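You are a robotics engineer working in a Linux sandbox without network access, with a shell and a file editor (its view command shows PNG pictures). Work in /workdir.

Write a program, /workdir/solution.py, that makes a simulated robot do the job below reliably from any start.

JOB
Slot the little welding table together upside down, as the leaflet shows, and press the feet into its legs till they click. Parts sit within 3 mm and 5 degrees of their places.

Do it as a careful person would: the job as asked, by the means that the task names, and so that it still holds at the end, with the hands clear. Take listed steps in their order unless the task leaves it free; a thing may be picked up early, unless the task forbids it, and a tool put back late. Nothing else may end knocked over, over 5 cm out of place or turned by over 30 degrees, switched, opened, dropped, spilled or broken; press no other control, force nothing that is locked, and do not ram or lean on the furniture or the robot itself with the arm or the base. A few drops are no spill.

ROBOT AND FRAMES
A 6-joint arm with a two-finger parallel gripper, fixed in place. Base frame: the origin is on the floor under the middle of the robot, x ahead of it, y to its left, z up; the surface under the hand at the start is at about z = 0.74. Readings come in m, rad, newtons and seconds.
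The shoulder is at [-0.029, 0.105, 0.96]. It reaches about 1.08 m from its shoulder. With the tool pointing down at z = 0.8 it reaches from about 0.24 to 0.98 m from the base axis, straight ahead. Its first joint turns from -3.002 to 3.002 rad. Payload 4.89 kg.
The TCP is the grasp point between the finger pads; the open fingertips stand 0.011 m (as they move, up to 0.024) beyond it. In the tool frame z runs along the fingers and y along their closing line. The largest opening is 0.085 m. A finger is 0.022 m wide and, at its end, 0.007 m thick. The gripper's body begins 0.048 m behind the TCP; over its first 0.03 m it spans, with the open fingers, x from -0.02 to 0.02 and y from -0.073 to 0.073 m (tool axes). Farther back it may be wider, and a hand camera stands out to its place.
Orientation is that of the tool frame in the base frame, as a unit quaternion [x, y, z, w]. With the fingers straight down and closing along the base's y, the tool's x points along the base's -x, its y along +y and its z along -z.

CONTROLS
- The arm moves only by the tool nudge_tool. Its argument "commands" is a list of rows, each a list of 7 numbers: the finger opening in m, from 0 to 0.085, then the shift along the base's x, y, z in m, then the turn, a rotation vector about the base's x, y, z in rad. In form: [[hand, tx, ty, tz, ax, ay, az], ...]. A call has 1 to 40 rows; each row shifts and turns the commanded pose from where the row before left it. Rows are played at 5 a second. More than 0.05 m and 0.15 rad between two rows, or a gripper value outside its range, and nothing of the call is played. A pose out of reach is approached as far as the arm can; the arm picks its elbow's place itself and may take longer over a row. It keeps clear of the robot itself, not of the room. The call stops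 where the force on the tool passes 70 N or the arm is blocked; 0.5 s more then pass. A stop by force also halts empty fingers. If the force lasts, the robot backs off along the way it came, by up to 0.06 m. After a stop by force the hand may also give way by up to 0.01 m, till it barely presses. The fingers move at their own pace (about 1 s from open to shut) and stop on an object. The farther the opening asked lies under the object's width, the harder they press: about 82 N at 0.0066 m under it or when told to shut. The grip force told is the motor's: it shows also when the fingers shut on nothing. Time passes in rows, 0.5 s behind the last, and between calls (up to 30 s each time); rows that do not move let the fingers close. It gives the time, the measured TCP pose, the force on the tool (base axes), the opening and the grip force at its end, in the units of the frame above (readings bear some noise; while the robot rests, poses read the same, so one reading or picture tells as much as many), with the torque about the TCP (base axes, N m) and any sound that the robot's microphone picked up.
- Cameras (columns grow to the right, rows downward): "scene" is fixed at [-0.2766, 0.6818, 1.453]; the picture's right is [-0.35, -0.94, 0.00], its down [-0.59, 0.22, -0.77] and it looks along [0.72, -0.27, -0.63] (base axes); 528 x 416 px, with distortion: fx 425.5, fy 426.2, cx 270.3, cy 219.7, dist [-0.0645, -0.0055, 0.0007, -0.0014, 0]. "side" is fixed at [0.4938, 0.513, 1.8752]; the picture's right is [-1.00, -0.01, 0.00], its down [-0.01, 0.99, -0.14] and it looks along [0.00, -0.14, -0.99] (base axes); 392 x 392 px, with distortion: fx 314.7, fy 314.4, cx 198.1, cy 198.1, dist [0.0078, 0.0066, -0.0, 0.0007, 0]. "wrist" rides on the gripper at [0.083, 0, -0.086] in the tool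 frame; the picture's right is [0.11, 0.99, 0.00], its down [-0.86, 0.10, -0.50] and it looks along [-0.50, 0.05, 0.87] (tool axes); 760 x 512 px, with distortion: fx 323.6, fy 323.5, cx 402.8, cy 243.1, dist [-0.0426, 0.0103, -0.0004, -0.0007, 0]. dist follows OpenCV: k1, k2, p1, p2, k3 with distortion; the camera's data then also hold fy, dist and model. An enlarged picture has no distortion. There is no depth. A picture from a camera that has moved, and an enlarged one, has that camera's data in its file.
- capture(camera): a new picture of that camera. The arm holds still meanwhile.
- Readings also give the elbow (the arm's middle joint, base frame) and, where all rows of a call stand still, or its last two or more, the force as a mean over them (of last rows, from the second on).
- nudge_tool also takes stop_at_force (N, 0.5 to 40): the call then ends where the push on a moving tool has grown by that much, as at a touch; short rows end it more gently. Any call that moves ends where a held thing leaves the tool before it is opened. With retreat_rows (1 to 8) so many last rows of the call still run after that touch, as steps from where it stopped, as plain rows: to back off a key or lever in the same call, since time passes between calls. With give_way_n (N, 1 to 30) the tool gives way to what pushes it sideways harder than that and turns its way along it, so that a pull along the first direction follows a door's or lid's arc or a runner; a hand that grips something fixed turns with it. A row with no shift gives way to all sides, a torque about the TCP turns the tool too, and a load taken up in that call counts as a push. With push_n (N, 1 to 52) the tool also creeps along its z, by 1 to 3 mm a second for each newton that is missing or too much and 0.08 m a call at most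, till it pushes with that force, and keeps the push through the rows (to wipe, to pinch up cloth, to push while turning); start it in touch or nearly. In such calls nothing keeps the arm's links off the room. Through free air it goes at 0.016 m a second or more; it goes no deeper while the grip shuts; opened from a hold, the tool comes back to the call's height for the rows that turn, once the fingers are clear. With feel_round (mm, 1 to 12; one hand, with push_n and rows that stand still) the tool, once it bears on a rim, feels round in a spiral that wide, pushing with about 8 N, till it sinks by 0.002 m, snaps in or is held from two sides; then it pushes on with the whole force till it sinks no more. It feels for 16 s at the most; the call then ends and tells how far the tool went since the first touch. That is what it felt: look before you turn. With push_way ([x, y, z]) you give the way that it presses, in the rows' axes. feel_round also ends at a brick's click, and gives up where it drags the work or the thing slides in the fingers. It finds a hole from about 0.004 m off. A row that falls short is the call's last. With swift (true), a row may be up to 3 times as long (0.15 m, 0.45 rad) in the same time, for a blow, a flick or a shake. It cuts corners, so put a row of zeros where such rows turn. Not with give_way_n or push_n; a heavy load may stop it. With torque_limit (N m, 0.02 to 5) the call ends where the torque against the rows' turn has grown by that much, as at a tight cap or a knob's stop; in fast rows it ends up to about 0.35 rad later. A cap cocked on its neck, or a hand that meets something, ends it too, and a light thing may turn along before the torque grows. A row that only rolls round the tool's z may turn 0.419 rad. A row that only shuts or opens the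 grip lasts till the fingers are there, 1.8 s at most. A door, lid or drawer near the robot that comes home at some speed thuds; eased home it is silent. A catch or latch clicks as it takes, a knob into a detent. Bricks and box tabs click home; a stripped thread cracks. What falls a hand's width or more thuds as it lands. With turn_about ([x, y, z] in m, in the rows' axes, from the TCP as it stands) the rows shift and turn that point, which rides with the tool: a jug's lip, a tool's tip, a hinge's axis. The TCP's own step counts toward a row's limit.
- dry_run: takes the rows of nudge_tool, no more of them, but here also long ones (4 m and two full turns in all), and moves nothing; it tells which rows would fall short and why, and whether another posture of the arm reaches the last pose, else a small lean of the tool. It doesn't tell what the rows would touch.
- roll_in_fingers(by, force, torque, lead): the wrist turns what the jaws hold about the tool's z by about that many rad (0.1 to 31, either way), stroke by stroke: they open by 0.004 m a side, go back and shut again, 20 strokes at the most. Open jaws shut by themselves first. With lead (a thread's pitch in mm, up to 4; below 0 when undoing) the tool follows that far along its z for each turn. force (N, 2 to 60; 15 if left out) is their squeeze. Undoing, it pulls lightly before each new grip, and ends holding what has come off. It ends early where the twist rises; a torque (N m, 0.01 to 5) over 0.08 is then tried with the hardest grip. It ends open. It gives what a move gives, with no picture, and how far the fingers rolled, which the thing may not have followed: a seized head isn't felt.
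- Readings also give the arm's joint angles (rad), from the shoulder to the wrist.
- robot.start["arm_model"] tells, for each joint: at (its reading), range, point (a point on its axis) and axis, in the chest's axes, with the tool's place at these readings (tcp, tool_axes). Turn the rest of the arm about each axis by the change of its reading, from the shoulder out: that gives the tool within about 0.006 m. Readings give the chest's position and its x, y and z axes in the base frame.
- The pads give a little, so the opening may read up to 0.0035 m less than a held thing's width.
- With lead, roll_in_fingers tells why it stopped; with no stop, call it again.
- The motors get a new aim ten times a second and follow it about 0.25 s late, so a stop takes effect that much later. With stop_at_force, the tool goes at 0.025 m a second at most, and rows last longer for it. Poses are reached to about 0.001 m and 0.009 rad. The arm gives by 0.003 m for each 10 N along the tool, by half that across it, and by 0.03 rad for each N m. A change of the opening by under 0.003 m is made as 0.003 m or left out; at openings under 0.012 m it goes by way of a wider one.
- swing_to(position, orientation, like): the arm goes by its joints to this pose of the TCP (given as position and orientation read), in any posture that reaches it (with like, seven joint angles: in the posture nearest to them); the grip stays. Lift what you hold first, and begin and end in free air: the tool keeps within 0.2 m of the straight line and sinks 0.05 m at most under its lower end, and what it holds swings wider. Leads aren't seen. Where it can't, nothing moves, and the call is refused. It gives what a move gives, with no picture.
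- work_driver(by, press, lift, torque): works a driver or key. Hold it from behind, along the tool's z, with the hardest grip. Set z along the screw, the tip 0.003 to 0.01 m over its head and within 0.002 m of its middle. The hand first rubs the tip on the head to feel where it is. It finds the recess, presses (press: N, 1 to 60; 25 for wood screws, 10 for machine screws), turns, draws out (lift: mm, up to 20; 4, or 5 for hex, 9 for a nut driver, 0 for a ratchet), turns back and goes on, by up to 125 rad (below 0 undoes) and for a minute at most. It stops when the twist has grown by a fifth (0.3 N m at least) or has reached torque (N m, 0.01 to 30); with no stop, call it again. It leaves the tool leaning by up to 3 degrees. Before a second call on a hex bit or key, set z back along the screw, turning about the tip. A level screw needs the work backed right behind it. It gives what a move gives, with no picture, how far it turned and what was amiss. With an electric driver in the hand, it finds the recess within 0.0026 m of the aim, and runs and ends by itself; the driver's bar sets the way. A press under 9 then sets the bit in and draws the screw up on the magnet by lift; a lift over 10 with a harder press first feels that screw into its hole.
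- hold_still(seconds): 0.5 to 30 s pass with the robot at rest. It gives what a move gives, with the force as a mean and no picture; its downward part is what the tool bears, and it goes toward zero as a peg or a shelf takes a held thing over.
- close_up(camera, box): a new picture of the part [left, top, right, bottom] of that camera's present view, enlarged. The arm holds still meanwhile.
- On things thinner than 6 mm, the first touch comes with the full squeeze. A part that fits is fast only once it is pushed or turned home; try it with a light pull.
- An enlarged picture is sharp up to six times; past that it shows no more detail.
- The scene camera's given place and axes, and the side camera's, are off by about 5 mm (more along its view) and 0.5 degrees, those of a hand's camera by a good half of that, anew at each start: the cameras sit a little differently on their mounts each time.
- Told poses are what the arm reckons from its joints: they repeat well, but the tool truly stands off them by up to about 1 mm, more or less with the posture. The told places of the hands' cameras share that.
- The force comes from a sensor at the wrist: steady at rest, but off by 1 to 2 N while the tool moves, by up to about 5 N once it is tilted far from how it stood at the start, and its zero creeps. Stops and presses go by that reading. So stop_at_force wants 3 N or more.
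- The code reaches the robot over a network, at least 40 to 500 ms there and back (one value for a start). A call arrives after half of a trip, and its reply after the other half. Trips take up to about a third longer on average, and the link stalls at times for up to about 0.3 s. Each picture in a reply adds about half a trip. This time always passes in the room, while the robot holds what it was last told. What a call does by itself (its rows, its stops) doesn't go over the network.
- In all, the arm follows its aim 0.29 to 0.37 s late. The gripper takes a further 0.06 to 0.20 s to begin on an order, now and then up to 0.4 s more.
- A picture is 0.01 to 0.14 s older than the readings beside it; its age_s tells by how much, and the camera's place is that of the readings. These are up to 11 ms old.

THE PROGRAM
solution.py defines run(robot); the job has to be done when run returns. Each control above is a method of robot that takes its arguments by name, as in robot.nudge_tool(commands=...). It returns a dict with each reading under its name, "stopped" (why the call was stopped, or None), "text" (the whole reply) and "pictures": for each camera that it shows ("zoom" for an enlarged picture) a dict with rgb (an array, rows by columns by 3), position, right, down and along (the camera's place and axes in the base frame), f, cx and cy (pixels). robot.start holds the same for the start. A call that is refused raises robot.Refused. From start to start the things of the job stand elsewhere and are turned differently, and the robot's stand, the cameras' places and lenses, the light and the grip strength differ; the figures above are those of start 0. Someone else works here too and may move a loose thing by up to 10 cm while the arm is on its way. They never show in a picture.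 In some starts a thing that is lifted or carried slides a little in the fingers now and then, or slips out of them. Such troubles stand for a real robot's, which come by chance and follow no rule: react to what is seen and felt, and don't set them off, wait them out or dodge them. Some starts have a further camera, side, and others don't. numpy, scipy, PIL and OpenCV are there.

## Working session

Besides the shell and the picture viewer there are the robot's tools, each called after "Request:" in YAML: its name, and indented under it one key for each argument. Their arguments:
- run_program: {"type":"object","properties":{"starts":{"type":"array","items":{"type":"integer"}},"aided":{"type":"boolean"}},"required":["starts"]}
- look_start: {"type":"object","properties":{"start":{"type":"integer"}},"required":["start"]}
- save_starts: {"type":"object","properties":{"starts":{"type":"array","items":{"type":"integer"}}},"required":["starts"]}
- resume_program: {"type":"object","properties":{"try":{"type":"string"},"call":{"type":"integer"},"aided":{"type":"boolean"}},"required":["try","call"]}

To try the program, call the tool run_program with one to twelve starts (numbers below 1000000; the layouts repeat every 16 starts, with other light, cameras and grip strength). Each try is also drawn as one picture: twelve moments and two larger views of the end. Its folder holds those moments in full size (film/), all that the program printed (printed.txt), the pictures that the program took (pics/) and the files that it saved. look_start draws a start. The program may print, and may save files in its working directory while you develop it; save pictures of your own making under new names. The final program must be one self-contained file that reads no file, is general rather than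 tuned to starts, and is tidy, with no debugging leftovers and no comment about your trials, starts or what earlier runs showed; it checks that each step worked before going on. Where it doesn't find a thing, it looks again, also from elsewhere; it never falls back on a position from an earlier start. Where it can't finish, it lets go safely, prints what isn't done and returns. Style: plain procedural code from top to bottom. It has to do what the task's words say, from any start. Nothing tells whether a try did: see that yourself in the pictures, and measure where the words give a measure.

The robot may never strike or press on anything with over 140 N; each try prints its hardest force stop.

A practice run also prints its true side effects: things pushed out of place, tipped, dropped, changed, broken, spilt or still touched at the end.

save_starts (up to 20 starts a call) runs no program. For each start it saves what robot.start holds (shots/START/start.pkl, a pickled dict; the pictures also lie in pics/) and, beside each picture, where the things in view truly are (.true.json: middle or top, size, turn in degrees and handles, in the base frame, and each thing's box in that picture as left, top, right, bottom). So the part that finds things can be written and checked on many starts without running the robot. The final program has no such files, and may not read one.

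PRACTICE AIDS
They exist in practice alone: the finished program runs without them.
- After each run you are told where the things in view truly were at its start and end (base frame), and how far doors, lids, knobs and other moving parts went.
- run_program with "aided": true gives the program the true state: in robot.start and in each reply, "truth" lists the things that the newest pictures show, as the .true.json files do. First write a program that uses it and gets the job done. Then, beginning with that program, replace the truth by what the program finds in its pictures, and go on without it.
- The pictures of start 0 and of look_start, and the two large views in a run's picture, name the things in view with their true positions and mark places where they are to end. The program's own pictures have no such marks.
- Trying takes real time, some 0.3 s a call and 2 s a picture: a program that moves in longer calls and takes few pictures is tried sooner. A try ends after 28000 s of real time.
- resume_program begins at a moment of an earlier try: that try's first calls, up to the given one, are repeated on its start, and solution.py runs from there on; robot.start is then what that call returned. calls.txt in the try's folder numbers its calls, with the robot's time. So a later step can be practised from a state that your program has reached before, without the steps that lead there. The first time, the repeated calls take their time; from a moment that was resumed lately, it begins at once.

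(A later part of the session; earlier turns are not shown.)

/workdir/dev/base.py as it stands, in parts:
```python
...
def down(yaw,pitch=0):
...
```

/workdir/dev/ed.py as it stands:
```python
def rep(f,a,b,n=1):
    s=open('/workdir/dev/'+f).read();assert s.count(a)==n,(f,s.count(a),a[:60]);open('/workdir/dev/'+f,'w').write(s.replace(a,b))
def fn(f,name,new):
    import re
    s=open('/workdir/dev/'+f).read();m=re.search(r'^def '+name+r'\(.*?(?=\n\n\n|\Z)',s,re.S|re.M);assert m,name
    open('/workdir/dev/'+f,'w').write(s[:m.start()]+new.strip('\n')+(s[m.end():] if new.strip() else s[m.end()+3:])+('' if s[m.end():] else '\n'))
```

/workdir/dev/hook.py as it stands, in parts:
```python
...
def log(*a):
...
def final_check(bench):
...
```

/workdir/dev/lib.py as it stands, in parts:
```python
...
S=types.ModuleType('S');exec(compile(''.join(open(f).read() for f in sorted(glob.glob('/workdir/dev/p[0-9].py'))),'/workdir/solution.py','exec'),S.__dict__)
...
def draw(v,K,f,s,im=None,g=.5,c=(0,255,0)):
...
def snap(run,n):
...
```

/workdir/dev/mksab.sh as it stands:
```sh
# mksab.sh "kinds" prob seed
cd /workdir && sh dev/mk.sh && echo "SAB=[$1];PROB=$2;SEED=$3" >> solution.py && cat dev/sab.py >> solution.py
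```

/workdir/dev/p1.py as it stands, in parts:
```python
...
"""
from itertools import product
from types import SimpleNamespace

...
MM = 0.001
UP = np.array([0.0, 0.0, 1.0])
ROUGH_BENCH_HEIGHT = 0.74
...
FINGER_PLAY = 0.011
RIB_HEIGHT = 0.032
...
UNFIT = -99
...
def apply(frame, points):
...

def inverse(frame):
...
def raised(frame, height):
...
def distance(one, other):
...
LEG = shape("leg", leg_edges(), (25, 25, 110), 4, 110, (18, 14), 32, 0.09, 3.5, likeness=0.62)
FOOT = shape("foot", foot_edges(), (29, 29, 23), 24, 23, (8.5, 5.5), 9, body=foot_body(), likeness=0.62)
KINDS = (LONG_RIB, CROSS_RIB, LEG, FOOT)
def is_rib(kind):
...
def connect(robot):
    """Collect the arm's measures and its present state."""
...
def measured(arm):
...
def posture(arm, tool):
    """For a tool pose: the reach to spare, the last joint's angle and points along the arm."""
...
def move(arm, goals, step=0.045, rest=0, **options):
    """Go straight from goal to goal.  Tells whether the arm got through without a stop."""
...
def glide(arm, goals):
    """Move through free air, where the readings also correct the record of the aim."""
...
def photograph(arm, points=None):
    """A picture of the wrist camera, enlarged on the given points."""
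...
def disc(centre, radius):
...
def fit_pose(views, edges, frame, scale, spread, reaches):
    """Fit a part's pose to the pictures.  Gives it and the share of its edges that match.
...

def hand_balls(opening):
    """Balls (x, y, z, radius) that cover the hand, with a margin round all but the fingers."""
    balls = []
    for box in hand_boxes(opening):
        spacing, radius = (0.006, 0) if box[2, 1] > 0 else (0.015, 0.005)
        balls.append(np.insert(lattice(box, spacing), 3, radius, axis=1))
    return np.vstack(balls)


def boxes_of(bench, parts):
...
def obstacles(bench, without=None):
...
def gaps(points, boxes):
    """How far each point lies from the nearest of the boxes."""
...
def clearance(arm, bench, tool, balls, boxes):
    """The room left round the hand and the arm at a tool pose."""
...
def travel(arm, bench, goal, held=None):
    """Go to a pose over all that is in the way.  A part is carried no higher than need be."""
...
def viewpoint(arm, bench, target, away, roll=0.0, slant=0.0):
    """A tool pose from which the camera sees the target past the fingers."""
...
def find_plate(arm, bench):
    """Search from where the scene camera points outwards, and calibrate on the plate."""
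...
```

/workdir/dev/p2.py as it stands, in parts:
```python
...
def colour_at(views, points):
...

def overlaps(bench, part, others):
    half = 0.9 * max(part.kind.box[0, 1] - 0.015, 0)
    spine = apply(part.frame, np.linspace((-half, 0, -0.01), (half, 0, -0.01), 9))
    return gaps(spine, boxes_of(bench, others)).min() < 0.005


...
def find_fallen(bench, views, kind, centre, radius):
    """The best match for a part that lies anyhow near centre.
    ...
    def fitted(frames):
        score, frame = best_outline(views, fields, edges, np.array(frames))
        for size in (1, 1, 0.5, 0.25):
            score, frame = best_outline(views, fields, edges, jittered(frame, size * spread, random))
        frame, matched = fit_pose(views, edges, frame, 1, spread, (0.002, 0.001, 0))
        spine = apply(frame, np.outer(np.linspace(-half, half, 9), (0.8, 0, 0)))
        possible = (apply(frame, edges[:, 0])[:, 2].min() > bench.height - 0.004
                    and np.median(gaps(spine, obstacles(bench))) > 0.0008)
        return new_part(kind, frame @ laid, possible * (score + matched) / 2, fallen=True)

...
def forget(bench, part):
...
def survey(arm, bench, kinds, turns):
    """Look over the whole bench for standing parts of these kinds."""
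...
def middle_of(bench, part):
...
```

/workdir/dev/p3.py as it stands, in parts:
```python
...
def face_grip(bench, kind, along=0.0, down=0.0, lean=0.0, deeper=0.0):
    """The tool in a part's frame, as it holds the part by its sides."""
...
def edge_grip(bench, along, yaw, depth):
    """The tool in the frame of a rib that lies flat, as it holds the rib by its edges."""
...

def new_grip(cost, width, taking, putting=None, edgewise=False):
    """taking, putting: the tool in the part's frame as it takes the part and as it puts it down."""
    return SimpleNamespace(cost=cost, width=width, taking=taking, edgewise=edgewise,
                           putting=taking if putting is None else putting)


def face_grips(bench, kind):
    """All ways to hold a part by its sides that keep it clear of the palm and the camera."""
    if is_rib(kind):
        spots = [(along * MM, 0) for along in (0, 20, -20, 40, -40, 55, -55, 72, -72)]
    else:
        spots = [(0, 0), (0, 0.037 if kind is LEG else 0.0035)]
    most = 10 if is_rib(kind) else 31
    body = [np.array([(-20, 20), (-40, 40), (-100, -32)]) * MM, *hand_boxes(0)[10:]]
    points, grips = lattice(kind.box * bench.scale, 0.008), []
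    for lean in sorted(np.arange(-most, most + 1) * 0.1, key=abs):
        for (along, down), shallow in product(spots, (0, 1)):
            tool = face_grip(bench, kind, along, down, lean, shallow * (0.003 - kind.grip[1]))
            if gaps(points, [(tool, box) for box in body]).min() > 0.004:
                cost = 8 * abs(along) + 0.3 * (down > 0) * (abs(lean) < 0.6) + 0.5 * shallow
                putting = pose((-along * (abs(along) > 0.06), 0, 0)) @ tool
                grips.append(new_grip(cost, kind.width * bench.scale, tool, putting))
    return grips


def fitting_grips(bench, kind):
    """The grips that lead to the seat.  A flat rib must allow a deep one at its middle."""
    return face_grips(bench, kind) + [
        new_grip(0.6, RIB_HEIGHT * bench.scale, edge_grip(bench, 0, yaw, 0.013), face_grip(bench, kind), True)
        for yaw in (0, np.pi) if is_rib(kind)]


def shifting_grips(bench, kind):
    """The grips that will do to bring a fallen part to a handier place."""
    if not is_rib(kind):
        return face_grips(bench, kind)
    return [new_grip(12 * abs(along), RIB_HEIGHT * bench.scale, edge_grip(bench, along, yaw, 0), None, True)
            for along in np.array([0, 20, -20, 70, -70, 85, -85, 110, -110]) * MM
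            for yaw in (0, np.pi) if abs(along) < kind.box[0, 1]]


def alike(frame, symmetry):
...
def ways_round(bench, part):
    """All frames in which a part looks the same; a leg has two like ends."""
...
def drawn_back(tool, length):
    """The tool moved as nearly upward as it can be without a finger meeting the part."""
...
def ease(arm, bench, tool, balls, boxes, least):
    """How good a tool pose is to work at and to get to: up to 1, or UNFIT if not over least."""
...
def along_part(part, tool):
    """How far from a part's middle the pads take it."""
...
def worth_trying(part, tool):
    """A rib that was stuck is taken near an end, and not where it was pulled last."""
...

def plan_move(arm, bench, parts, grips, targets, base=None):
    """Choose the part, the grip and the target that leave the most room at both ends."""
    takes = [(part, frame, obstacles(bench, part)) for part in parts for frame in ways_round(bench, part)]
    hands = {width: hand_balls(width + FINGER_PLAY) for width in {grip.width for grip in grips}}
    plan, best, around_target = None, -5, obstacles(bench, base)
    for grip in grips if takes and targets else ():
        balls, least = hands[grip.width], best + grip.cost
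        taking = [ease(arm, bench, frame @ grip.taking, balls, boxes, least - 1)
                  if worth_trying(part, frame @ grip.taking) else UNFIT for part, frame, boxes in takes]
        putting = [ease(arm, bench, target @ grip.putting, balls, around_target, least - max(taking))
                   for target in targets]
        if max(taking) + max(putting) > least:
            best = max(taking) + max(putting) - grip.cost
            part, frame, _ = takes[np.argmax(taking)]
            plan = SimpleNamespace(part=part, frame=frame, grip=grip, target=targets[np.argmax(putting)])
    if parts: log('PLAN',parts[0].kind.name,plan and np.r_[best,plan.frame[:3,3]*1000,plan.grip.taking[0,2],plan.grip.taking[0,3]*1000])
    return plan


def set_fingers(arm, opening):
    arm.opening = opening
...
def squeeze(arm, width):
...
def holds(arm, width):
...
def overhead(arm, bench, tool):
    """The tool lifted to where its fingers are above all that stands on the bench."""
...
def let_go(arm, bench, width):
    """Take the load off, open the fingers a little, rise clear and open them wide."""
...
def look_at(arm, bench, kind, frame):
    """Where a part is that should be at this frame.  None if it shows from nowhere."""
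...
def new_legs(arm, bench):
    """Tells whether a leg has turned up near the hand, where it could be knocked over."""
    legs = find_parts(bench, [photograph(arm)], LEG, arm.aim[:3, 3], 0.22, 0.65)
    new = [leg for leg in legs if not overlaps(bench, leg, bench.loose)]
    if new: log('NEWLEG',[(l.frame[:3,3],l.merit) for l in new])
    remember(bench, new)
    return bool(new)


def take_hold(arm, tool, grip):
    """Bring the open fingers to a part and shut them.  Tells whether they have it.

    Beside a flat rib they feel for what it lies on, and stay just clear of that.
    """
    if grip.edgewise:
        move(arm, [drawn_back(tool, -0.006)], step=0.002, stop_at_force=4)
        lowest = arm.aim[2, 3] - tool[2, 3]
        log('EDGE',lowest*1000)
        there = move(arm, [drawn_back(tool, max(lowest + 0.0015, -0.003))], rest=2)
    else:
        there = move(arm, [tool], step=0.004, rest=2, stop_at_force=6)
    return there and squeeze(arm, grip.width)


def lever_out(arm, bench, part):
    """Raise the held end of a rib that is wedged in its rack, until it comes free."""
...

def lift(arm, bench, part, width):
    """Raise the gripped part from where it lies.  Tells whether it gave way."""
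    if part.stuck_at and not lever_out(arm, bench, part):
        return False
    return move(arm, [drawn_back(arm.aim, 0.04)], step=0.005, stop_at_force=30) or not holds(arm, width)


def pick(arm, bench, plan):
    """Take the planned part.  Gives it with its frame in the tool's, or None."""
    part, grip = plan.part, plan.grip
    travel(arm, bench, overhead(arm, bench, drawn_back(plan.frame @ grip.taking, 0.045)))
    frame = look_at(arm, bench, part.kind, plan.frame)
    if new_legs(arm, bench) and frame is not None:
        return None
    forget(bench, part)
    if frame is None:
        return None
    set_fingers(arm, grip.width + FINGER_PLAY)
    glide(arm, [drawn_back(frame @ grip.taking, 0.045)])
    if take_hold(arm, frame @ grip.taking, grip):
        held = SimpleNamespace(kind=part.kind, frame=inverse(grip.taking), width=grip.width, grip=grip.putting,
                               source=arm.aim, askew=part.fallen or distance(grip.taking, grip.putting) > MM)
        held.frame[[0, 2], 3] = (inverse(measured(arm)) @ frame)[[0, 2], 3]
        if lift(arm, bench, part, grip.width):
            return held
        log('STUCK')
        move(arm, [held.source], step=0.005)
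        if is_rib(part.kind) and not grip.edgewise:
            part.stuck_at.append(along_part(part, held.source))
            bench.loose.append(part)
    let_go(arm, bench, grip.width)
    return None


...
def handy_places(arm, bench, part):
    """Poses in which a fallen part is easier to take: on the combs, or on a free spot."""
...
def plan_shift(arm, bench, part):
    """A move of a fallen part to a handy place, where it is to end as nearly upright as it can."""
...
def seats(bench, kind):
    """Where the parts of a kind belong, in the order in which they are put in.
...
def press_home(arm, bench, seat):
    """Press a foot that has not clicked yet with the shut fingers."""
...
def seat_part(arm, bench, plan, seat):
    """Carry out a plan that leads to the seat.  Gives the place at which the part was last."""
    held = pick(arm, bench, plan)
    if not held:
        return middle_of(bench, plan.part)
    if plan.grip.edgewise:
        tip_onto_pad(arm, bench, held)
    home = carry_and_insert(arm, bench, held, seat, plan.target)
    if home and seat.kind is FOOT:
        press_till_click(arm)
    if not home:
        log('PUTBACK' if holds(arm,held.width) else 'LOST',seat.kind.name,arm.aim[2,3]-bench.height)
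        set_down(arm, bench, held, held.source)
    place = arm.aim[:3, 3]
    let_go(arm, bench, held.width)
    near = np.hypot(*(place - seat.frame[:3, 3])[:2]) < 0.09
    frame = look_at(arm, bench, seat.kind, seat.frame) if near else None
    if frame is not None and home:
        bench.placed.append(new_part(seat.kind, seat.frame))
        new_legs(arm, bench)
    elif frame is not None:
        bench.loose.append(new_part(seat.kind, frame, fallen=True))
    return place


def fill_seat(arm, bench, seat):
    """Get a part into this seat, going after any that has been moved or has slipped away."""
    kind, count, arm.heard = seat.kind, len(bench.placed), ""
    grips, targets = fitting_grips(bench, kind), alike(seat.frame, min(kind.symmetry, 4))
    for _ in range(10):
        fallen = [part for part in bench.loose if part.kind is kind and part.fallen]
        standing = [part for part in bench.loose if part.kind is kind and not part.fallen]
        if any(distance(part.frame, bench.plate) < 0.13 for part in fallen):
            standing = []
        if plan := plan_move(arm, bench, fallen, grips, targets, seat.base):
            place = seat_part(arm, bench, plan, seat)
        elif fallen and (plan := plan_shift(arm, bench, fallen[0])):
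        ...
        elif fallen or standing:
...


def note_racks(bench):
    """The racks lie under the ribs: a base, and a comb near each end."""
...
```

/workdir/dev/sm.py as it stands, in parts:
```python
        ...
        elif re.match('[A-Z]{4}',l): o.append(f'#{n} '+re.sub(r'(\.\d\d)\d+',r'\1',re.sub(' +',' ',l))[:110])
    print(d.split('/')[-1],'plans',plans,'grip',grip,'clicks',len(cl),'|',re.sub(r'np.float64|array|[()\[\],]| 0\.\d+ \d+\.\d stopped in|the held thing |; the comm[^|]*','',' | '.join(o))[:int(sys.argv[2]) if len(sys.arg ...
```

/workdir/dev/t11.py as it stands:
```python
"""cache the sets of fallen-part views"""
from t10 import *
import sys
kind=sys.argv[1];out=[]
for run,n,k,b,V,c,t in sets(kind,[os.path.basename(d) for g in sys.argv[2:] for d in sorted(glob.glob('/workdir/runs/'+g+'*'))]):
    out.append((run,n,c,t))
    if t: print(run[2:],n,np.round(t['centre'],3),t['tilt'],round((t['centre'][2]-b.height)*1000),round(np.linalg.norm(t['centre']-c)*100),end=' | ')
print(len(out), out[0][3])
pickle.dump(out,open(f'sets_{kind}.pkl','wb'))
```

View /workdir/dev/foot.png

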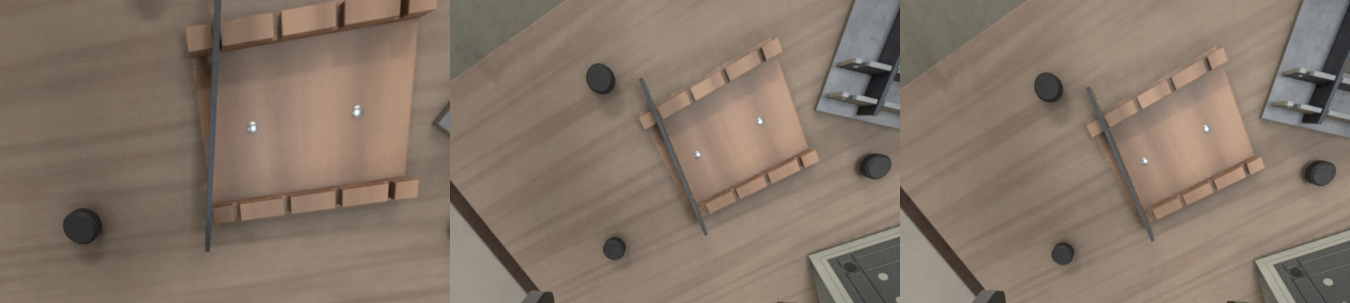

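```bash
cd /workdir/dev; python3 - <<'E'
from ed import *
fn('p3.py','lift','''
def lift(arm, bench, part, width):
    """Raise the gripped part from where it lies, as long as it gives way.  Tells whether it did."""
    if part.stuck_at and not lever_out(arm, bench, part):
        return False
    goal, reached = drawn_back(arm.aim, 0.04), arm.aim
    while not move(arm, [goal], step=0.005, stop_at_force=30) and holds(arm, width):
        if distance(reached, arm.aim) < 0.004:
            return False
        reached = arm.aim
    return True
''')
rep('p2.py','''                    and np.median(gaps(spine, obstacles(bench))) > 0.0008)''','''                    and np.median(gaps(spine, obstacles(bench))) > 0.0008
                    and not (is_rib(kind) and frame[2, 2] < -0.9))''')
rep('p2.py','def overlaps(bench, part, others):','def overlaps(bench, part, others, margin=0.005):')
rep('p2.py','.min() < 0.005\n','.min() < margin\n')
rep('p3.py','''    new = [leg for leg in legs if not overlaps(bench, leg, bench.loose)]''','''    new = [leg for leg in legs
           if not (overlaps(bench, leg, bench.loose) or overlaps(bench, leg, bench.placed, 0.025))]''')
rep('p3.py','''    for _ in range(10):
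        fallen =''','''    for _ in range(10):
        if not any(part.kind is kind for part in bench.loose):
            survey(arm, bench, [kind], 3)
        fallen =''')
fn('p3.py','run','''
def assemble(arm, bench):
    views = find_plate(arm, bench)
    bench.steel = colour_at(views, apply(bench.plate, disc(0 * UP, 0.07)))
    survey(arm, bench, KINDS, 3)
    bench.spots = [part.frame[:3, 3] for part in bench.loose]
    note_racks(bench)
    for kind in KINDS:
        for seat in seats(bench, kind):
            fill_seat(arm, bench, seat)
            if kind is FOOT and not press_home(arm, bench, seat):
                print("Not done: a foot is in its leg but was not heard to click.")
    travel(arm, bench, viewpoint(arm, bench, bench.plate[:3, 3], 0.4))
    log('DONE');photograph(arm);final_check(bench)


def give_up(arm, bench):
    """Set down what the hand still holds, and rise clear."""
    width = arm.reading["grip_width"]
    if arm.reading["finger_force"] > 10 and width > 0.002:
        move(arm, [raised(arm.aim, bench.height - arm.aim[2, 3])], step=0.004, stop_at_force=5)
    let_go(arm, bench, width)


def run(robot):
    arm = connect(robot)
    bench = SimpleNamespace(height=ROUGH_BENCH_HEIGHT, loose=[], placed=[], fixtures=[], slots=[])
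    try:
        assemble(arm, bench)
    except (Trouble, robot.Refused) as reason:
        log('TROUBLE',reason)
        print(f"Stopped: {reason}.")
        for kind in KINDS:
            if left := 4 - sum(part.kind is kind for part in bench.placed):
                print(f"Not done: {kind.name}, {left} of 4 not fitted.")
        give_up(arm, bench)
''')
E
cat > t12.py <<'E'
from lib import *
arm,b,views=snap('020_start14',389);ims=[]
L=open('/workdir/runs/020_start14/log.txt').read().split('\n')
for i,l in enumerate(L):
    if l.startswith('inhand') and 330<(n:=int(L[i-1].split()[0][1:]))<400:
        v=views(n,n)[0];t=min([t for t in v.truth if 'leg' in t['name']],key=lambda t:np.linalg.norm(t['centre']-v.tool[:3,3]))
        f=v.tool@S.inverse(S.face_grip(b,S.LEG));f2,m=S.fit_pose([v],S.LEG.edges,f,b.scale,np.array([4,.6,3,4,20,4])*.001,(0.004, 0.002, 0.001, 0.0005, 0))
        print(n,l[:100],round(m,2),(S.inverse(f)@f2)[:3,3]*1000)
        ims.append(cv2.resize(draw(v,S.LEG,f2,b.scale,c=(0,255,0)),(456,307),interpolation=cv2.INTER_AREA))
cv2.imwrite('foot.png',np.hstack(ims[-3:]))
E
python3 t12.py
```

```text
343 inhand 1.15 [0.37 0.64 0.77] [-3.05  0.21 -0.77] T [0.5 0.8 0.4 0. ] 1.0 [0.17 0.64 0.7 ]
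366 inhand 1.113 [0.55 0.68 0.95] [-3.6   0.46 -0.24] T [ 1.  -0.4  0.2  0. ] 0.96 [0.16 0.68 0.68]
389 inhand 0.6429 [-2.32  0.71 -5.19] [ -4.11 -39.16  -0.59] T [ 1.7 -0.2  5.5  0. ] 0.0 [0.47 0.52 0.61]
397 inhand 1.0 [ 1.98 -0.05  6.16] [-0.2  12.58  0.06] T [ 0.9 -0.   0.2  1. ] 1.0 [-0.28  0.64  0.94]
```

View /workdir/dev/foot.png

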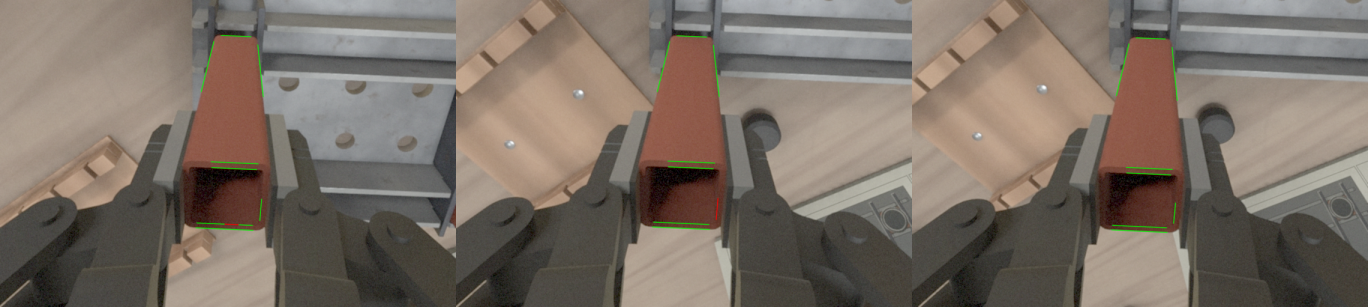

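```bash
cd /workdir/dev; python3 - <<'E'
from ed import *
fn('p1.py','support','''
def support(edges, seen):
    """The share of matched edges; for a long part that of its sides or its ends, whichever is lower."""
    lengthwise = np.abs(edges[:, 1] - edges[:, 0]).argmax(1) == 0
    lengthwise &= np.ptp(edges[:, :2, 0]) > 0.08
    shares = []
    for group in np.unique(lengthwise):
        matched = [match for hits in seen for match in hits.matched[lengthwise[hits.shown] == group]]
        shares.append(sum(matched) / max(len(matched), 2))
    return min(shares)
''')
E
sh mksab.sh "0,1" 0.3 1
```

```text
(no output)
```

Request:
run_program:
  starts: [1,2,3,6,7,15]
  aided: true

```text
start 1: the program ran to its end; ended at 1250 s after 526 calls; force stops 0; side effects: none; picture: runs/021_start1/film.png
truly, at the start (base frame, m): long rib middle [0.27, 0.598, 0.76], turned -55.0 degrees; cross rib middle [0.616, 0.21, 0.764], turned -55.0 degrees; table leg middle [0.438, 0.809, 0.792], turned -50.0 degrees; long rib middle [0.305, 0.623, 0.76], turned -55.0 degrees; cross rib middle [0.64, 0.175, 0.764], turned -55.0 degrees; table leg middle [0.555, 0.648, 0.792], turned -36.0 degrees; long rib middle [0.34, 0.647, 0.76], turned -55.0 degrees; cross rib middle [0.664, 0.14, 0.764], turned -55.0 degrees; table leg middle [0.455, 0.711, 0.792], turned -61.0 degrees; long rib middle [0.375, 0.671, 0.76], turned -55.0 degrees; cross rib middle [0.688, 0.105, 0.764], turned -55.0 degrees; table leg middle [0.487, 0.602, 0.792], turned -25.0 degrees; rubber foot middle [0.831, 0.131, 0.745], turned 149.0 degrees; rubber foot middle [0.82, 0.035, 0.745], turned 169.0 degrees; rubber foot middle [0.482, 0.121, 0.745], turned -173.0 degrees; rubber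 foot middle [0.714, 0.312, 0.745], turned 83.0 degrees
truly, at the end (base frame, m): long rib middle [0.547, 0.385, 0.755], turned 142.0 degrees; cross rib middle [0.514, 0.473, 0.759], turned -38.0 degrees; table leg middle [0.542, 0.535, 0.8], turned -39.0 degrees; long rib middle [0.527, 0.36, 0.755], turned 142.0 degrees; cross rib middle [0.489, 0.494, 0.759], turned -38.0 degrees; table leg middle [0.461, 0.433, 0.8], turned -38.0 degrees; long rib middle [0.608, 0.462, 0.755], turned 141.0 degrees; cross rib middle [0.641, 0.373, 0.759], turned -38.0 degrees; table leg middle [0.694, 0.414, 0.8], turned -38.0 degrees; long rib middle [0.628, 0.487, 0.755], turned 142.0 degrees; cross rib middle [0.666, 0.353, 0.759], turned -38.0 degrees; table leg middle [0.613, 0.312, 0.8], turned -38.0 degrees; rubber foot middle [0.613, 0.312, 0.862], turned -164.0 degrees; rubber foot middle [0.461, 0.433, 0.862], turned -125.0 degrees; rubber foot middle [0.542, 0.535, 0.862], turned -122.0 degrees; rubber foot middle [0.694, 0.414, 0.862], turned 83.0 degrees

start 2: the program ran to its end; ended at 961 s after 294 calls; force stops 0; side effects: none; picture: runs/021_start2/film.png
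truly, at the start (base frame, m): long rib middle [0.196, 0.709, 0.758], turned -47.0 degrees; cross rib middle [0.592, 0.373, 0.762], turned -47.0 degrees; table leg middle [0.246, 0.914, 0.79], turned -56.0 degrees; long rib middle [0.228, 0.738, 0.758], turned -47.0 degrees; cross rib middle [0.621, 0.341, 0.762], turned -47.0 degrees; table leg middle [0.4, 0.917, 0.79], turned -9.0 degrees; long rib middle [0.26, 0.768, 0.758], turned -47.0 degrees; cross rib middle [0.65, 0.309, 0.762], turned -47.0 degrees; table leg middle [0.382, 0.849, 0.79], turned -46.0 degrees; long rib middle [0.292, 0.797, 0.758], turned -47.0 degrees; cross rib middle [0.68, 0.278, 0.762], turned -47.0 degrees; table leg middle [0.426, 0.762, 0.79], turned -58.0 degrees; rubber foot middle [0.42, 0.421, 0.743], turned 118.0 degrees; rubber foot middle [0.702, 0.448, 0.743], turned -92.0 degrees; rubber foot middle [0.465, 0.322, 0.743], turned 35.0 degrees; rubber foot middle [0.819, 0.414, 0.743], turned 174.0 degrees
truly, at the end (base frame, m): long rib middle [0.48, 0.498, 0.752], turned 158.0 degrees; cross rib middle [0.592, 0.373, 0.762], turned -47.0 degrees; table leg middle [0.246, 0.914, 0.79], turned -56.0 degrees; long rib middle [0.468, 0.468, 0.752], turned 158.0 degrees; cross rib middle [0.621, 0.341, 0.762], turned -47.0 degrees; table leg middle [0.4, 0.917, 0.79], turned -9.0 degrees; long rib middle [0.516, 0.59, 0.752], turned 159.0 degrees; cross rib middle [0.65, 0.309, 0.762], turned -47.0 degrees; table leg middle [0.382, 0.849, 0.79], turned -46.0 degrees; long rib middle [0.225, 0.735, 0.756], turned -48.0 degrees; cross rib middle [0.68, 0.278, 0.762], turned -47.0 degrees; table leg middle [0.426, 0.762, 0.79], turned -58.0 degrees; rubber foot middle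 [0.42, 0.421, 0.743], turned 118.0 degrees; rubber foot middle [0.702, 0.448, 0.743], turned -92.0 degrees; rubber foot middle [0.465, 0.322, 0.743], turned 35.0 degrees; rubber foot middle [0.819, 0.414, 0.743], turned 174.0 degrees
Stopped: a long rib could not be put into its place.
Not done: long rib, 1 of 4 not fitted.
Not done: cross rib, 4 of 4 not fitted.
Not done: leg, 4 of 4 not fitted.
Not done: foot, 4 of 4 not fitted.

start 3: the program ran to its end; ended at 1493 s after 525 calls; force stops 0; side effects: none; picture: runs/021_start3/film.png
truly, at the start (base frame, m): long rib middle [0.384, 0.67, 0.776], turned -50.0 degrees; cross rib middle [0.763, 0.313, 0.78], turned -50.0 degrees; table leg middle [0.561, 0.885, 0.807], turned -32.0 degrees; long rib middle [0.416, 0.697, 0.776], turned -50.0 degrees; cross rib middle [0.79, 0.281, 0.78], turned -50.0 degrees; table leg middle [0.637, 0.818, 0.807], turned -54.0 degrees; long rib middle [0.448, 0.724, 0.776], turned -50.0 degrees; cross rib middle [0.817, 0.249, 0.78], turned -50.0 degrees; table leg middle [0.576, 0.789, 0.807], turned -54.0 degrees; long rib middle [0.48, 0.751, 0.776], turned -50.0 degrees; cross rib middle [0.844, 0.217, 0.78], turned -50.0 degrees; table leg middle [0.599, 0.667, 0.807], turned -48.0 degrees; rubber foot middle [0.571, 0.334, 0.761], turned -73.0 degrees; rubber foot middle [0.832, 0.1, 0.761], turned -52.0 degrees; rubber foot middle [0.87, 0.175, 0.761], turned 162.0 degrees; rubber foot middle [0.864, 0.419, 0.761], turned -75.0 degrees
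truly, at the end (base frame, m): long rib middle [0.623, 0.427, 0.771], turned 158.0 degrees; cross rib middle [0.567, 0.501, 0.775], turned -22.0 degrees; table leg middle [0.561, 0.885, 0.807], turned -32.0 degrees; long rib middle [0.612, 0.398, 0.771], turned 158.0 degrees; cross rib middle [0.538, 0.513, 0.775], turned -22.0 degrees; table leg middle [0.637, 0.818, 0.807], turned -54.0 degrees; long rib middle [0.659, 0.517, 0.771], turned 158.0 degrees; cross rib middle [0.715, 0.443, 0.775], turned -22.0 degrees; table leg middle [0.576, 0.789, 0.807], turned -54.0 degrees; long rib middle [0.67, 0.546, 0.771], turned 159.0 degrees; cross rib middle [0.819, 0.248, 0.775], turned -48.0 degrees; table leg middle [0.599, 0.667, 0.807], turned -48.0 degrees; rubber foot middle [0.571, 0.334, 0.761], turned -73.0 degrees; rubber foot middle [0.832, 0.1, 0.761], turned -52.0 degrees; rubber foot middle [0.87, 0.175, 0.761], turned 162.0 degrees; rubber foot middle [0.864, 0.419, 0.761], turned -75.0 degrees
Stopped: a cross rib could not be put into its place.
Not done: cross rib, 1 of 4 not fitted.
Not done: leg, 4 of 4 not fitted.
Not done: foot, 4 of 4 not fitted.

start 6: the program ran to its end; ended at 1319 s after 436 calls; force stops 0; side effects: none; picture: runs/021_start6/film.png
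truly, at the start (base frame, m): long rib middle [0.226, 0.58, 0.763], turned -49.0 degrees; cross rib middle [0.613, 0.23, 0.767], turned -49.0 degrees; table leg middle [0.451, 0.824, 0.794], turned -67.0 degrees; long rib middle [0.257, 0.607, 0.763], turned -49.0 degrees; cross rib middle [0.641, 0.199, 0.767], turned -49.0 degrees; table leg middle [0.439, 0.727, 0.794], turned -44.0 degrees; long rib middle [0.288, 0.634, 0.763], turned -49.0 degrees; cross rib middle [0.668, 0.168, 0.767], turned -49.0 degrees; table leg middle [0.384, 0.66, 0.794], turned -73.0 degrees; long rib middle [0.32, 0.661, 0.763], turned -49.0 degrees; cross rib middle [0.686, 0.129, 0.767], turned -48.0 degrees; table leg middle [0.446, 0.625, 0.794], turned -32.0 degrees; rubber foot middle [0.77, 0.269, 0.748], turned -151.0 degrees; rubber foot middle [0.832, 0.019, 0.748], turned 121.0 degrees; rubber foot middle [0.44, 0.243, 0.748], turned 28.0 degrees; rubber foot middle [0.877, 0.402, 0.748], turned 24.0 degrees
truly, at the end (base frame, m): long rib middle [0.453, 0.399, 0.758], turned 123.0 degrees; cross rib middle [0.613, 0.23, 0.767], turned -49.0 degrees; table leg middle [0.451, 0.824, 0.794], turned -67.0 degrees; long rib middle [0.533, 0.45, 0.758], turned 123.0 degrees; cross rib middle [0.641, 0.199, 0.767], turned -49.0 degrees; table leg middle [0.439, 0.727, 0.794], turned -44.0 degrees; long rib middle [0.426, 0.382, 0.758], turned 123.0 degrees; cross rib middle [0.668, 0.168, 0.767], turned -49.0 degrees; table leg middle [0.382, 0.666, 0.794], turned -77.0 degrees; long rib middle [0.285, 0.631, 0.761], turned -49.0 degrees; cross rib middle [0.686, 0.129, 0.767], turned -48.0 degrees; table leg middle [0.446, 0.625, 0.794], turned -32.0 degrees; rubber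 foot middle [0.77, 0.269, 0.748], turned -151.0 degrees; rubber foot middle [0.832, 0.019, 0.748], turned 121.0 degrees; rubber foot middle [0.44, 0.243, 0.748], turned 28.0 degrees; rubber foot middle [0.877, 0.402, 0.748], turned 24.0 degrees
Stopped: a long rib could not be put into its place.
Not done: long rib, 1 of 4 not fitted.
Not done: cross rib, 4 of 4 not fitted.
Not done: leg, 4 of 4 not fitted.
Not done: foot, 4 of 4 not fitted.

start 7: the program ran to its end; ended at 1179 s after 518 calls; force stops 0; side effects: none; picture: runs/021_start7/film.png
truly, at the start (base frame, m): long rib middle [0.241, 0.714, 0.774], turned -49.0 degrees; cross rib middle [0.629, 0.357, 0.777], turned -49.0 degrees; table leg middle [0.314, 0.957, 0.801], turned -89.0 degrees; long rib middle [0.269, 0.739, 0.774], turned -49.0 degrees; cross rib middle [0.654, 0.329, 0.777], turned -49.0 degrees; table leg middle [0.447, 0.848, 0.801], turned -35.0 degrees; long rib middle [0.297, 0.763, 0.774], turned -49.0 degrees; cross rib middle [0.678, 0.301, 0.777], turned -49.0 degrees; table leg middle [0.501, 0.805, 0.801], turned -89.0 degrees; long rib middle [0.325, 0.788, 0.774], turned -49.0 degrees; cross rib middle [0.703, 0.273, 0.777], turned -49.0 degrees; table leg middle [0.384, 0.635, 0.801], turned -64.0 degrees; rubber foot middle [0.726, 0.509, 0.761], turned 89.0 degrees; rubber foot middle [0.467, 0.333, 0.761], turned -66.0 degrees; rubber foot middle [0.628, 0.14, 0.761], turned -37.0 degrees; rubber foot middle [0.844, 0.268, 0.761], turned 150.0 degrees
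truly, at the end (base frame, m): long rib middle [0.536, 0.56, 0.769], turned 157.0 degrees; cross rib middle [0.487, 0.628, 0.772], turned -23.0 degrees; table leg middle [0.653, 0.617, 0.809], turned -113.0 degrees; long rib middle [0.57, 0.639, 0.769], turned 157.0 degrees; cross rib middle [0.462, 0.639, 0.772], turned -23.0 degrees; table leg middle [0.608, 0.513, 0.809], turned -23.0 degrees; long rib middle [0.525, 0.535, 0.769], turned 157.0 degrees; cross rib middle [0.618, 0.571, 0.772], turned -23.0 degrees; table leg middle [0.497, 0.685, 0.809], turned -113.0 degrees; long rib middle [0.581, 0.665, 0.769], turned 157.0 degrees; cross rib middle [0.643, 0.56, 0.772], turned -23.0 degrees; table leg middle [0.452, 0.581, 0.809], turned -23.0 degrees; rubber foot middle [0.608, 0.513, 0.862], turned 127.0 degrees; rubber foot middle [0.497, 0.685, 0.862], turned -25.0 degrees; rubber foot middle [0.653, 0.617, 0.862], turned 30.0 degrees; rubber foot middle [0.452, 0.581, 0.862], turned -156.0 degrees

start 15: the program ran to its end; ended at 1477 s after 507 calls; force stops 0; side effects: none; picture: runs/021_start15/film.png
truly, at the start (base frame, m): long rib middle [0.225, 0.659, 0.764], turned -46.0 degrees; cross rib middle [0.628, 0.328, 0.768], turned -46.0 degrees; table leg middle [0.227, 0.872, 0.795], turned -73.0 degrees; long rib middle [0.255, 0.688, 0.764], turned -46.0 degrees; cross rib middle [0.657, 0.298, 0.768], turned -46.0 degrees; table leg middle [0.325, 0.824, 0.795], turned -47.0 degrees; long rib middle [0.285, 0.716, 0.764], turned -46.0 degrees; cross rib middle [0.685, 0.268, 0.768], turned -46.0 degrees; table leg middle [0.388, 0.774, 0.795], turned -33.0 degrees; long rib middle [0.315, 0.745, 0.764],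 turned -46.0 degrees; cross rib middle [0.714, 0.238, 0.768], turned -46.0 degrees; table leg middle [0.444, 0.71, 0.795], turned -40.0 degrees; rubber foot middle [0.41, 0.431, 0.75], turned 166.0 degrees; rubber foot middle [0.475, 0.327, 0.75], turned -11.0 degrees; rubber foot middle [0.567, 0.349, 0.75], turned 7.0 degrees; rubber foot middle [0.743, 0.489, 0.75], turned -118.0 degrees
truly, at the end (base frame, m): long rib middle [0.483, 0.491, 0.759], turned 134.0 degrees; cross rib middle [0.463, 0.581, 0.763], turned -46.0 degrees; table leg middle [0.227, 0.872, 0.795], turned -73.0 degrees; long rib middle [0.461, 0.469, 0.759], turned 134.0 degrees; cross rib middle [0.441, 0.603, 0.763], turned -46.0 degrees; table leg middle [0.325, 0.824, 0.795], turned -47.0 degrees; long rib middle [0.552, 0.557, 0.759], turned 134.0 degrees; cross rib middle [0.685, 0.269, 0.763], turned 134.0 degrees; table leg middle [0.388, 0.774, 0.795], turned -33.0 degrees; long rib middle [0.575, 0.579, 0.759], turned 134.0 degrees; cross rib middle [0.572, 0.467, 0.763], turned -46.0 degrees; table leg middle [0.444, 0.71, 0.795], turned -40.0 degrees; rubber foot middle [0.41, 0.431, 0.75], turned 166.0 degrees; rubber foot middle [0.475, 0.327, 0.75], turned -11.0 degrees; rubber foot middle [0.581, 0.327, 0.75], turned 44.0 degrees; rubber foot middle [0.743, 0.489, 0.75], turned -118.0 degrees
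Stopped: a cross rib could not be put into its place.
Not done: cross rib, 1 of 4 not fitted.
Not done: leg, 4 of 4 not fitted.
Not done: foot, 4 of 4 not fitted.
```

```bash
cd /workdir; python3 dev/sm.py 021 9000 | sed 's/ SEARCH [a-z]* rib/ S/g; s/FALLEN/F/g; s/ row [0-9]*: left the tool/ left/g; s/plan lon/p/g; s/plan cro/p/g; s/  */ /g; s/ | /|/g' > /tmp/o.txt; for s in 2 3; do grep "^021_start$s " /tmp/o.txt | rev | cut -c1-900 | rev; done;  grep -h "PLAN" runs/021_start2/log.txt | tail -4
```

```text
PLAN long rib None
PLAN long rib None
PLAN long rib None
PLAN long rib [  -0.32  242.14  752.27  756.89    0.   -118.41]bash: rev: command not found
bash: rev: command not found
bash: rev: command not found
bash: rev: command not found
```

```bash
cd /workdir; cat > dev/s2.sh <<'E'
# s2.sh RUN [last chars]
python3 /workdir/dev/sm.py $1 90000 | sed 's/ SEARCH [a-z]*\( rib\)\?/ S/g; s/FALLEN/F/g; s/ row [0-9]*: left the tool/ left/g; s/plan [a-z][a-z][a-z]/p/g; s/  */ /g; s/ *| */|/g; s/|#[0-9]* S|/|/g; s/\([0-9]\)\. /\1 /g' | awk -v n=${2:-900} '{i=index($0,"|"); h=substr($0,1,i); r=substr($0,i+1); if(length(r)>n) r="..." substr(r,length(r)-n); print h r}'
E
for s in 2 3 6 15; do sh dev/s2.sh 021_start$s 800; done
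```

```text
021_start2 plans 37 grip 54.5 clicks 0|#122 0.012 0.0 {'heard': 'thud'}|#123 LOST long rib 0.19|#129 look lon 0.0 -0.6 1.7 -0.7|#131 look lon 0.2 1.6 -0.4 2.0|#133 look lon 0.1 -0.5 -1.0 -0.0|#139 F 0.87 0.4 0.4 -0.7 90.|#145 EDGE -3.45|#150 SHIFTED True 0|#161 F 0.91 0.2 -0.4 0.8 90.|#161 DRAG -14.52 -13.76 0.|#175 F 0.91 -0.4 0.1 0.3 90.|#175 DRAG -14.52 -13.76 0.|#189 F 0.91 -0 0.1 0.3 90.|#189 DRAG -14.52 -13.76 0.|#203 F 0.91 0.2 0.1 0.1 90.|#203 DRAG -14.52 -13.76 0.|#217 F 0.91 -0.1 -0.1 0.3 90.|#217 DRAG -14.52 -13.76 0.|#231 F 0.91 -0 0.5 0.1 90.|#237 EDGE -5.99|#242 SHIFTED True 0|#253 F 0.89 0.2 -0.2 0.4 90.|#253 DRAG 14.22 14.07 0.|#267 F 0.91 -0.3 -0.2 0.4 90.|#267 p -0.32 0.0 -118|#273 EDGE -5.99|#278 SHIFTED True 0|#289 F 0.88 -0.7 -0.3 0.6 90.|#289 TROUBLE a long rib could not be put into its place
021_start3 plans 39 grip 33.0 clicks 0|...5.99|#177 TIPPED 0.00|#182 REGRIP 11.40|#252 LOST cross rib 0.11|#270 REGRIP -0.02|#314 LOST cross rib 0.11|#320 look cro 0.4 2.3 0.3 -0.1|#322 look cro 0.6 2.8 0.7 -0.9|#325 look cro 0.4 1.3 0.7 -0.2|#343 F 0.81 0.1 -1.5 0 90.|#349 EDGE -5.99|#354 SHIFTED True 0|#365 F 0.89 0.1 -2.5 0.2 90.|#371 EDGE -5.99|#376 SHIFTED True 0|#387 F 0.90 0 -2.3 0.1 90.|#393 EDGE -5.99|#398 SHIFTED True 0|#409 F 0.90 0.5 -2.3 0 90.|#415 EDGE -5.99|#421 SHIFTED True 0|#432 F 0.91 -0.3 2.4 -0 90.|#438 EDGE -5.99|#443 SHIFTED True 0|#454 F 0.89 -0 2.5 -0.1 90.|#460 EDGE -5.99|#465 SHIFTED True 0|#476 F 0.89 -0.4 2.1 -0.4 90.|#482 EDGE -5.99|#487 SHIFTED True 0|#498 F 0.89 0.2 -2.1 -0.1 90.|#504 EDGE -5.99|#509 SHIFTED True 0|#520 F 0.92 0.8 -2.2 -0.1 90.|#520 TROUBLE a cross rib could not be put into its place
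021_start6 plans 41 grip 81.0 clicks 0|...1 -0.5 1 90.|#191 EDGE -5.99|#198 TIPPED 0.00|#204 REGRIP 12.73|#230 0.012 0.0 {'heard': 'thud'}|#231 LOST long rib 0.18|#242 F 0.91 -1 1.9 0 96.|#248 EDGE -5.95|#253 left|#253 SHIFTED False 0|#264 F 0.91 -0.7 -0.2 -1.1 90.|#270 EDGE -5.99|#275 SHIFTED True 0|#286 F 0.92 -0.7 -0.7 -0.6 90.|#292 EDGE -5.99|#297 SHIFTED True 0|#308 F 0.91 -0.3 -0.6 -1.1 90.|#314 EDGE -5.99|#319 SHIFTED True 0|#330 F 0.91 -1 -0.7 -0.8 90.|#336 EDGE -5.99|#340 left|#340 SHIFTED False 0|#351 F 0.90 0.7 0.3 -1.1 90.|#357 EDGE -5.99|#362 SHIFTED True 0|#373 F 0.92 0.4 0.9 -1.2 90.|#379 EDGE -5.99|#384 SHIFTED True 0|#395 F 0.93 0.2 0.4 -1.3 90.|#395 DRAG -14.52 -13.76 0.|#409 F 0.92 1 1 -1.2 90.|#415 EDGE -5.99|#420 SHIFTED True 0|#431 F 0.91 0.2 0.3 -0.6 90.|#431 TROUBLE a long rib could not be put into its place
021_start15 plans 47 grip 83.8 clicks 0|...|#270 look cro 0.0 0.0 0.5 -0.1|#272 look cro 0.4 2.5 -1.4 -0.1|#278 F 0.83 -0.7 -0.3 -1.1 90.|#298 DRAG 18.15 -8.4 0.|#312 F 0.88 -0.4 -0.3 -0.6 90.|#312 DRAG 14.22 14.07 0.|#326 F 0.90 -0.4 -0.2 -0.8 90.|#326 p 0.17 0.0 -88|#332 EDGE -1.47|#337 SHIFTED True 0|#348 F 0.90 -0.7 -0.1 0.4 90.|#354 EDGE -5.99|#359 SHIFTED True 0|#370 F 0.92 0.4 -0.4 -0.1 90.|#376 EDGE -6.0|#381 SHIFTED True 0|#392 F 0.92 0.8 -0.1 0.1 90.|#398 EDGE -5.99|#403 SHIFTED True 0|#414 F 0.90 1 -0.1 0.1 90.|#420 EDGE -5.98|#425 SHIFTED True 0|#436 F 0.91 -0.7 0 -0.7 90.|#442 EDGE -5.99|#447 SHIFTED True 0|#458 F 0.89 -0.6 0.2 -0.1 90.|#464 EDGE -5.98|#469 SHIFTED True 0|#480 F 0.88 -0.8 0.1 -0 90.|#486 EDGE -5.99|#491 SHIFTED True 0|#502 F 0.90 -0.4 0.3 -0.2 90.|#502 TROUBLE a cross rib could not be put into its place
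```

```bash
cd /workdir/dev; python3 - <<'E'
from ed import *
fn('p3.py','new_grip','''
def edgewise(grip):
    """Tells whether a tool pose in a rib's frame spans its edges rather than its faces."""
    return abs(grip[2, 1]) > 0.5


def span_of(bench, kind, grip):
    return (RIB_HEIGHT if edgewise(grip) else kind.width) * bench.scale


def new_grip(cost, taking, putting=None):
    """taking, putting: the tool in the part's frame as it takes the part and as it puts it down."""
    return SimpleNamespace(cost=cost, taking=taking, putting=taking if putting is None else putting)
''')
rep('p3.py','new_grip(cost, kind.width * bench.scale, tool, putting)','new_grip(cost, tool, putting)')
rep('p3.py','''    return face_grips(bench, kind) + [
        new_grip(0.6, RIB_HEIGHT * bench.scale, edge_grip(bench, 0, yaw, 0.013), face_grip(bench, kind), True)
        for yaw in (0, np.pi) if is_rib(kind)]''','''    return face_grips(bench, kind) + [new_grip(0.6, edge_grip(bench, 0, yaw, 0.013), face_grip(bench, kind))
                                      for yaw in (0, np.pi) if is_rib(kind)]''')
rep('p3.py','new_grip(12 * abs(along), RIB_HEIGHT * bench.scale, edge_grip(bench, along, yaw, 0), None, True)','new_grip(12 * abs(along), edge_grip(bench, along, yaw, 0))')
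fn('p3.py','plan_move','''
def plan_move(arm, bench, parts, grips, targets, base=None):
    """Choose the part, the grip and the target that leave the most room at both ends."""
    takes = [(part, frame, obstacles(bench, part)) for part in parts for frame in ways_round(bench, part)]
    plan, best, around_target = None, -5, obstacles(bench, base)
    for grip in grips if takes and targets else ():
        first, last = (hand_balls(span_of(bench, parts[0].kind, tool) + FINGER_PLAY)
                       for tool in (grip.taking, grip.putting))
        least = best + grip.cost
        taking = [ease(arm, bench, frame @ grip.taking, first, boxes, least - 1)
                  if worth_trying(part, frame @ grip.taking) else UNFIT for part, frame, boxes in takes]
        putting = [ease(arm, bench, target @ grip.putting, last, around_target, least - max(taking))
                   for target in targets]
        if max(taking) + max(putting) > least:
            best = max(taking) + max(putting) - grip.cost
            part, frame, _ = takes[np.argmax(taking)]
            plan = SimpleNamespace(part=part, frame=frame, grip=grip, target=targets[np.argmax(putting)])
    if parts: log('PLAN',parts[0].kind.name,plan and np.r_[best,plan.frame[:3,3]*1000,plan.grip.taking[0,2],plan.grip.taking[0,3]*1000])
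    return plan
''')
rep('p1.py','def hand_balls(opening):','@cache\ndef hand_balls(opening):')
rep('p1.py','from itertools import product\n','from functools import cache\nfrom itertools import product\n')
rep('p3.py','def take_hold(arm, tool, grip):','def take_hold(arm, frame, grip, width):')
rep('p3.py','''    if grip.edgewise:
        move(arm, [drawn_back(tool, -0.006)]''','''    tool = frame @ grip
    set_fingers(arm, width + FINGER_PLAY)
    glide(arm, [drawn_back(tool, 0.045)])
    if edgewise(grip):
        move(arm, [drawn_back(tool, -0.006)]''')
rep('p3.py','return there and squeeze(arm, grip.width)','return there and squeeze(arm, width)')
fn('p3.py','pick','''
def pick(arm, bench, plan):
    """Take the planned part.  Gives it with its frame in the tool's, or None."""
    part, grip = plan.part, plan.grip
    width = span_of(bench, part.kind, grip.taking)
    travel(arm, bench, overhead(arm, bench, drawn_back(plan.frame @ grip.taking, 0.045)))
    frame = look_at(arm, bench, part.kind, plan.frame)
    if new_legs(arm, bench) and frame is not None:
        return None
    forget(bench, part)
    if frame is None:
        return None
    if take_hold(arm, frame, grip.taking, width):
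        held = SimpleNamespace(kind=part.kind, frame=inverse(grip.taking), width=width, grip=grip.putting,
                               source=arm.aim, askew=part.fallen or distance(grip.taking, grip.putting) > MM)
        held.frame[[0, 2], 3] = (inverse(measured(arm)) @ frame)[[0, 2], 3]
        if lift(arm, bench, part, width):
            return held
        log('STUCK')
        move(arm, [held.source], step=0.005, stop_at_force=30)
        if is_rib(part.kind) and not edgewise(grip.taking):
            part.stuck_at.append(along_part(part, held.source))
            bench.loose.append(part)
    let_go(arm, bench, width)
    return None
''')
rep('p3.py','if plan.grip.edgewise:','if edgewise(plan.grip.taking):')
E
cat > t12.py <<'E'
from lib import *
for run,n in (('021_start2',161),('021_start2',289),('021_start15',298),('021_start6',395)):
    arm,b,views=snap(run,n);p=[p for p in b.loose if p.fallen][0]
    seat=S.seats(b,p.kind)[3]
    pl=S.plan_move(arm,b,[p],S.fitting_grips(b,p.kind),S.alike(seat.frame,2));H=S.handy_places(arm,b,p)
    print(run,pl is not None,len(H),S.plan_shift(arm,b,p) is not None,p.frame[2,:3],(S.middle_of(b,p)[2]-b.height)*1000,[round((s[2,3]-b.height)/b.scale*1000,1) for s in b.slots])
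    for f in S.ways_round(b,p):
        for yaw in (0,np.pi):
            t=f@S.edge_grip(b,0,yaw,0)
            if t[2,2]<0: print('  ',S.posture(arm,t)[:2],[(i,round(c*1000,1)) for i,bx in enumerate(S.obstacles(b,p)) if (c:=S.clearance(arm,b,t,S.hand_balls(.045),[bx]))<.004])
E
python3 t12.py | sed 's/np.float64//g' | cut -c1-200
```

```text
021_start2 True 6 False [0.   1.   0.03] 26.170877150239026 [(45.0), (45.2), (45.1), (45.2), (45.1), (44.7), (44.7), (44.9)]
   ((0.16742337302018395), (2.0008404491613323)) []
   ((0.16742337302018395), (-1.1407522044284608)) []Traceback (most recent call last):
  File "/workdir/dev/t12.py", line 3, in <module>
    arm,b,views=snap(run,n);p=[p for p in b.loose if p.fallen][0]
                              ~~~~~~~~~~~~~~~~~~~~~~~~~~~~~~~~^^^
IndexError: list index out of range
```

```bash
cd /workdir/dev; cat > t12.py <<'E'
from lib import *
for run,n in (('021_start2',161),('021_start15',298),('021_start6',395)):
    arm,b,views=snap(run,n);p=[p for p in b.loose if p.fallen][0]
    H=S.handy_places(arm,b,p);G=S.shifting_grips(b,p.kind)[:2];hb=S.hand_balls(.032*b.scale+.011)
    print([[round(S.ease(arm,b,f@g.taking,hb,S.obstacles(b,p),-6),1) for f in S.ways_round(b,p)] for g in G],[[round(S.ease(arm,b,f@g.taking,hb,S.obstacles(b,None),-6),1) for f in H] for g in G])
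E
python3 t12.py | sed 's/np.float64//g' | cut -c1-200
```

```text
[[(0.9), -99], [(1.0), -99]] [[-99, -99, -99, -99, -99, -99], [-99, -99, -99, -99, -99, -99]]
[[-99, -99], [-99, -99]] [[(1.0), (0.9), (1.0), (0.9), (1.0), (0.9)], [(0.9), (1.0), (0.9), (1.0), (0.9), (1.0)]]
[[(0.9), -99], [(1.0), -99]] [[-99, -99, -99, -99, -99, -99], [-99, -99, -99, -99, -99, -99]]
```

```bash
cd /workdir/dev; python3 - <<'E'
from ed import *
fn('p1.py','obstacles','''
def obstacles(bench, *without):
    parts = [part for part in bench.loose + bench.placed if all(part is not other for other in without)]
    return boxes_of(bench, parts) + bench.fixtures
''')
fn('p3.py','plan_move','''
def plan_move(arm, bench, parts, grips, targets, base=None):
    """Choose the part, the grip and the target that leave the most room at both ends."""
    takes = [(part, frame, obstacles(bench, part)) for part in parts for frame in ways_round(bench, part)]
    plan, best = None, -5
    for grip in grips if takes and targets else ():
        first, last = (hand_balls(span_of(bench, parts[0].kind, tool) + FINGER_PLAY)
                       for tool in (grip.taking, grip.putting))
        least = best + grip.cost
        taking = [ease(arm, bench, frame @ grip.taking, first, boxes, least - 1)
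                  if worth_trying(part, frame @ grip.taking) else UNFIT for part, frame, boxes in takes]
        part, frame, _ = takes[np.argmax(taking)]
        boxes = obstacles(bench, part, base)
        putting = [ease(arm, bench, target @ grip.putting, last, boxes, least - max(taking)) for target in targets]
        if max(taking) + max(putting) > least:
            best = max(taking) + max(putting) - grip.cost
            plan = SimpleNamespace(part=part, frame=frame, grip=grip, target=targets[np.argmax(putting)])
    if parts: log('PLAN',parts[0].kind.name,plan and np.r_[best,plan.frame[:3,3]*1000,plan.grip.taking[0,2],plan.grip.taking[0,3]*1000])
    return plan
''')
E
sh mksab.sh "0,1" 0.3 1
```

```text
(no output)
```

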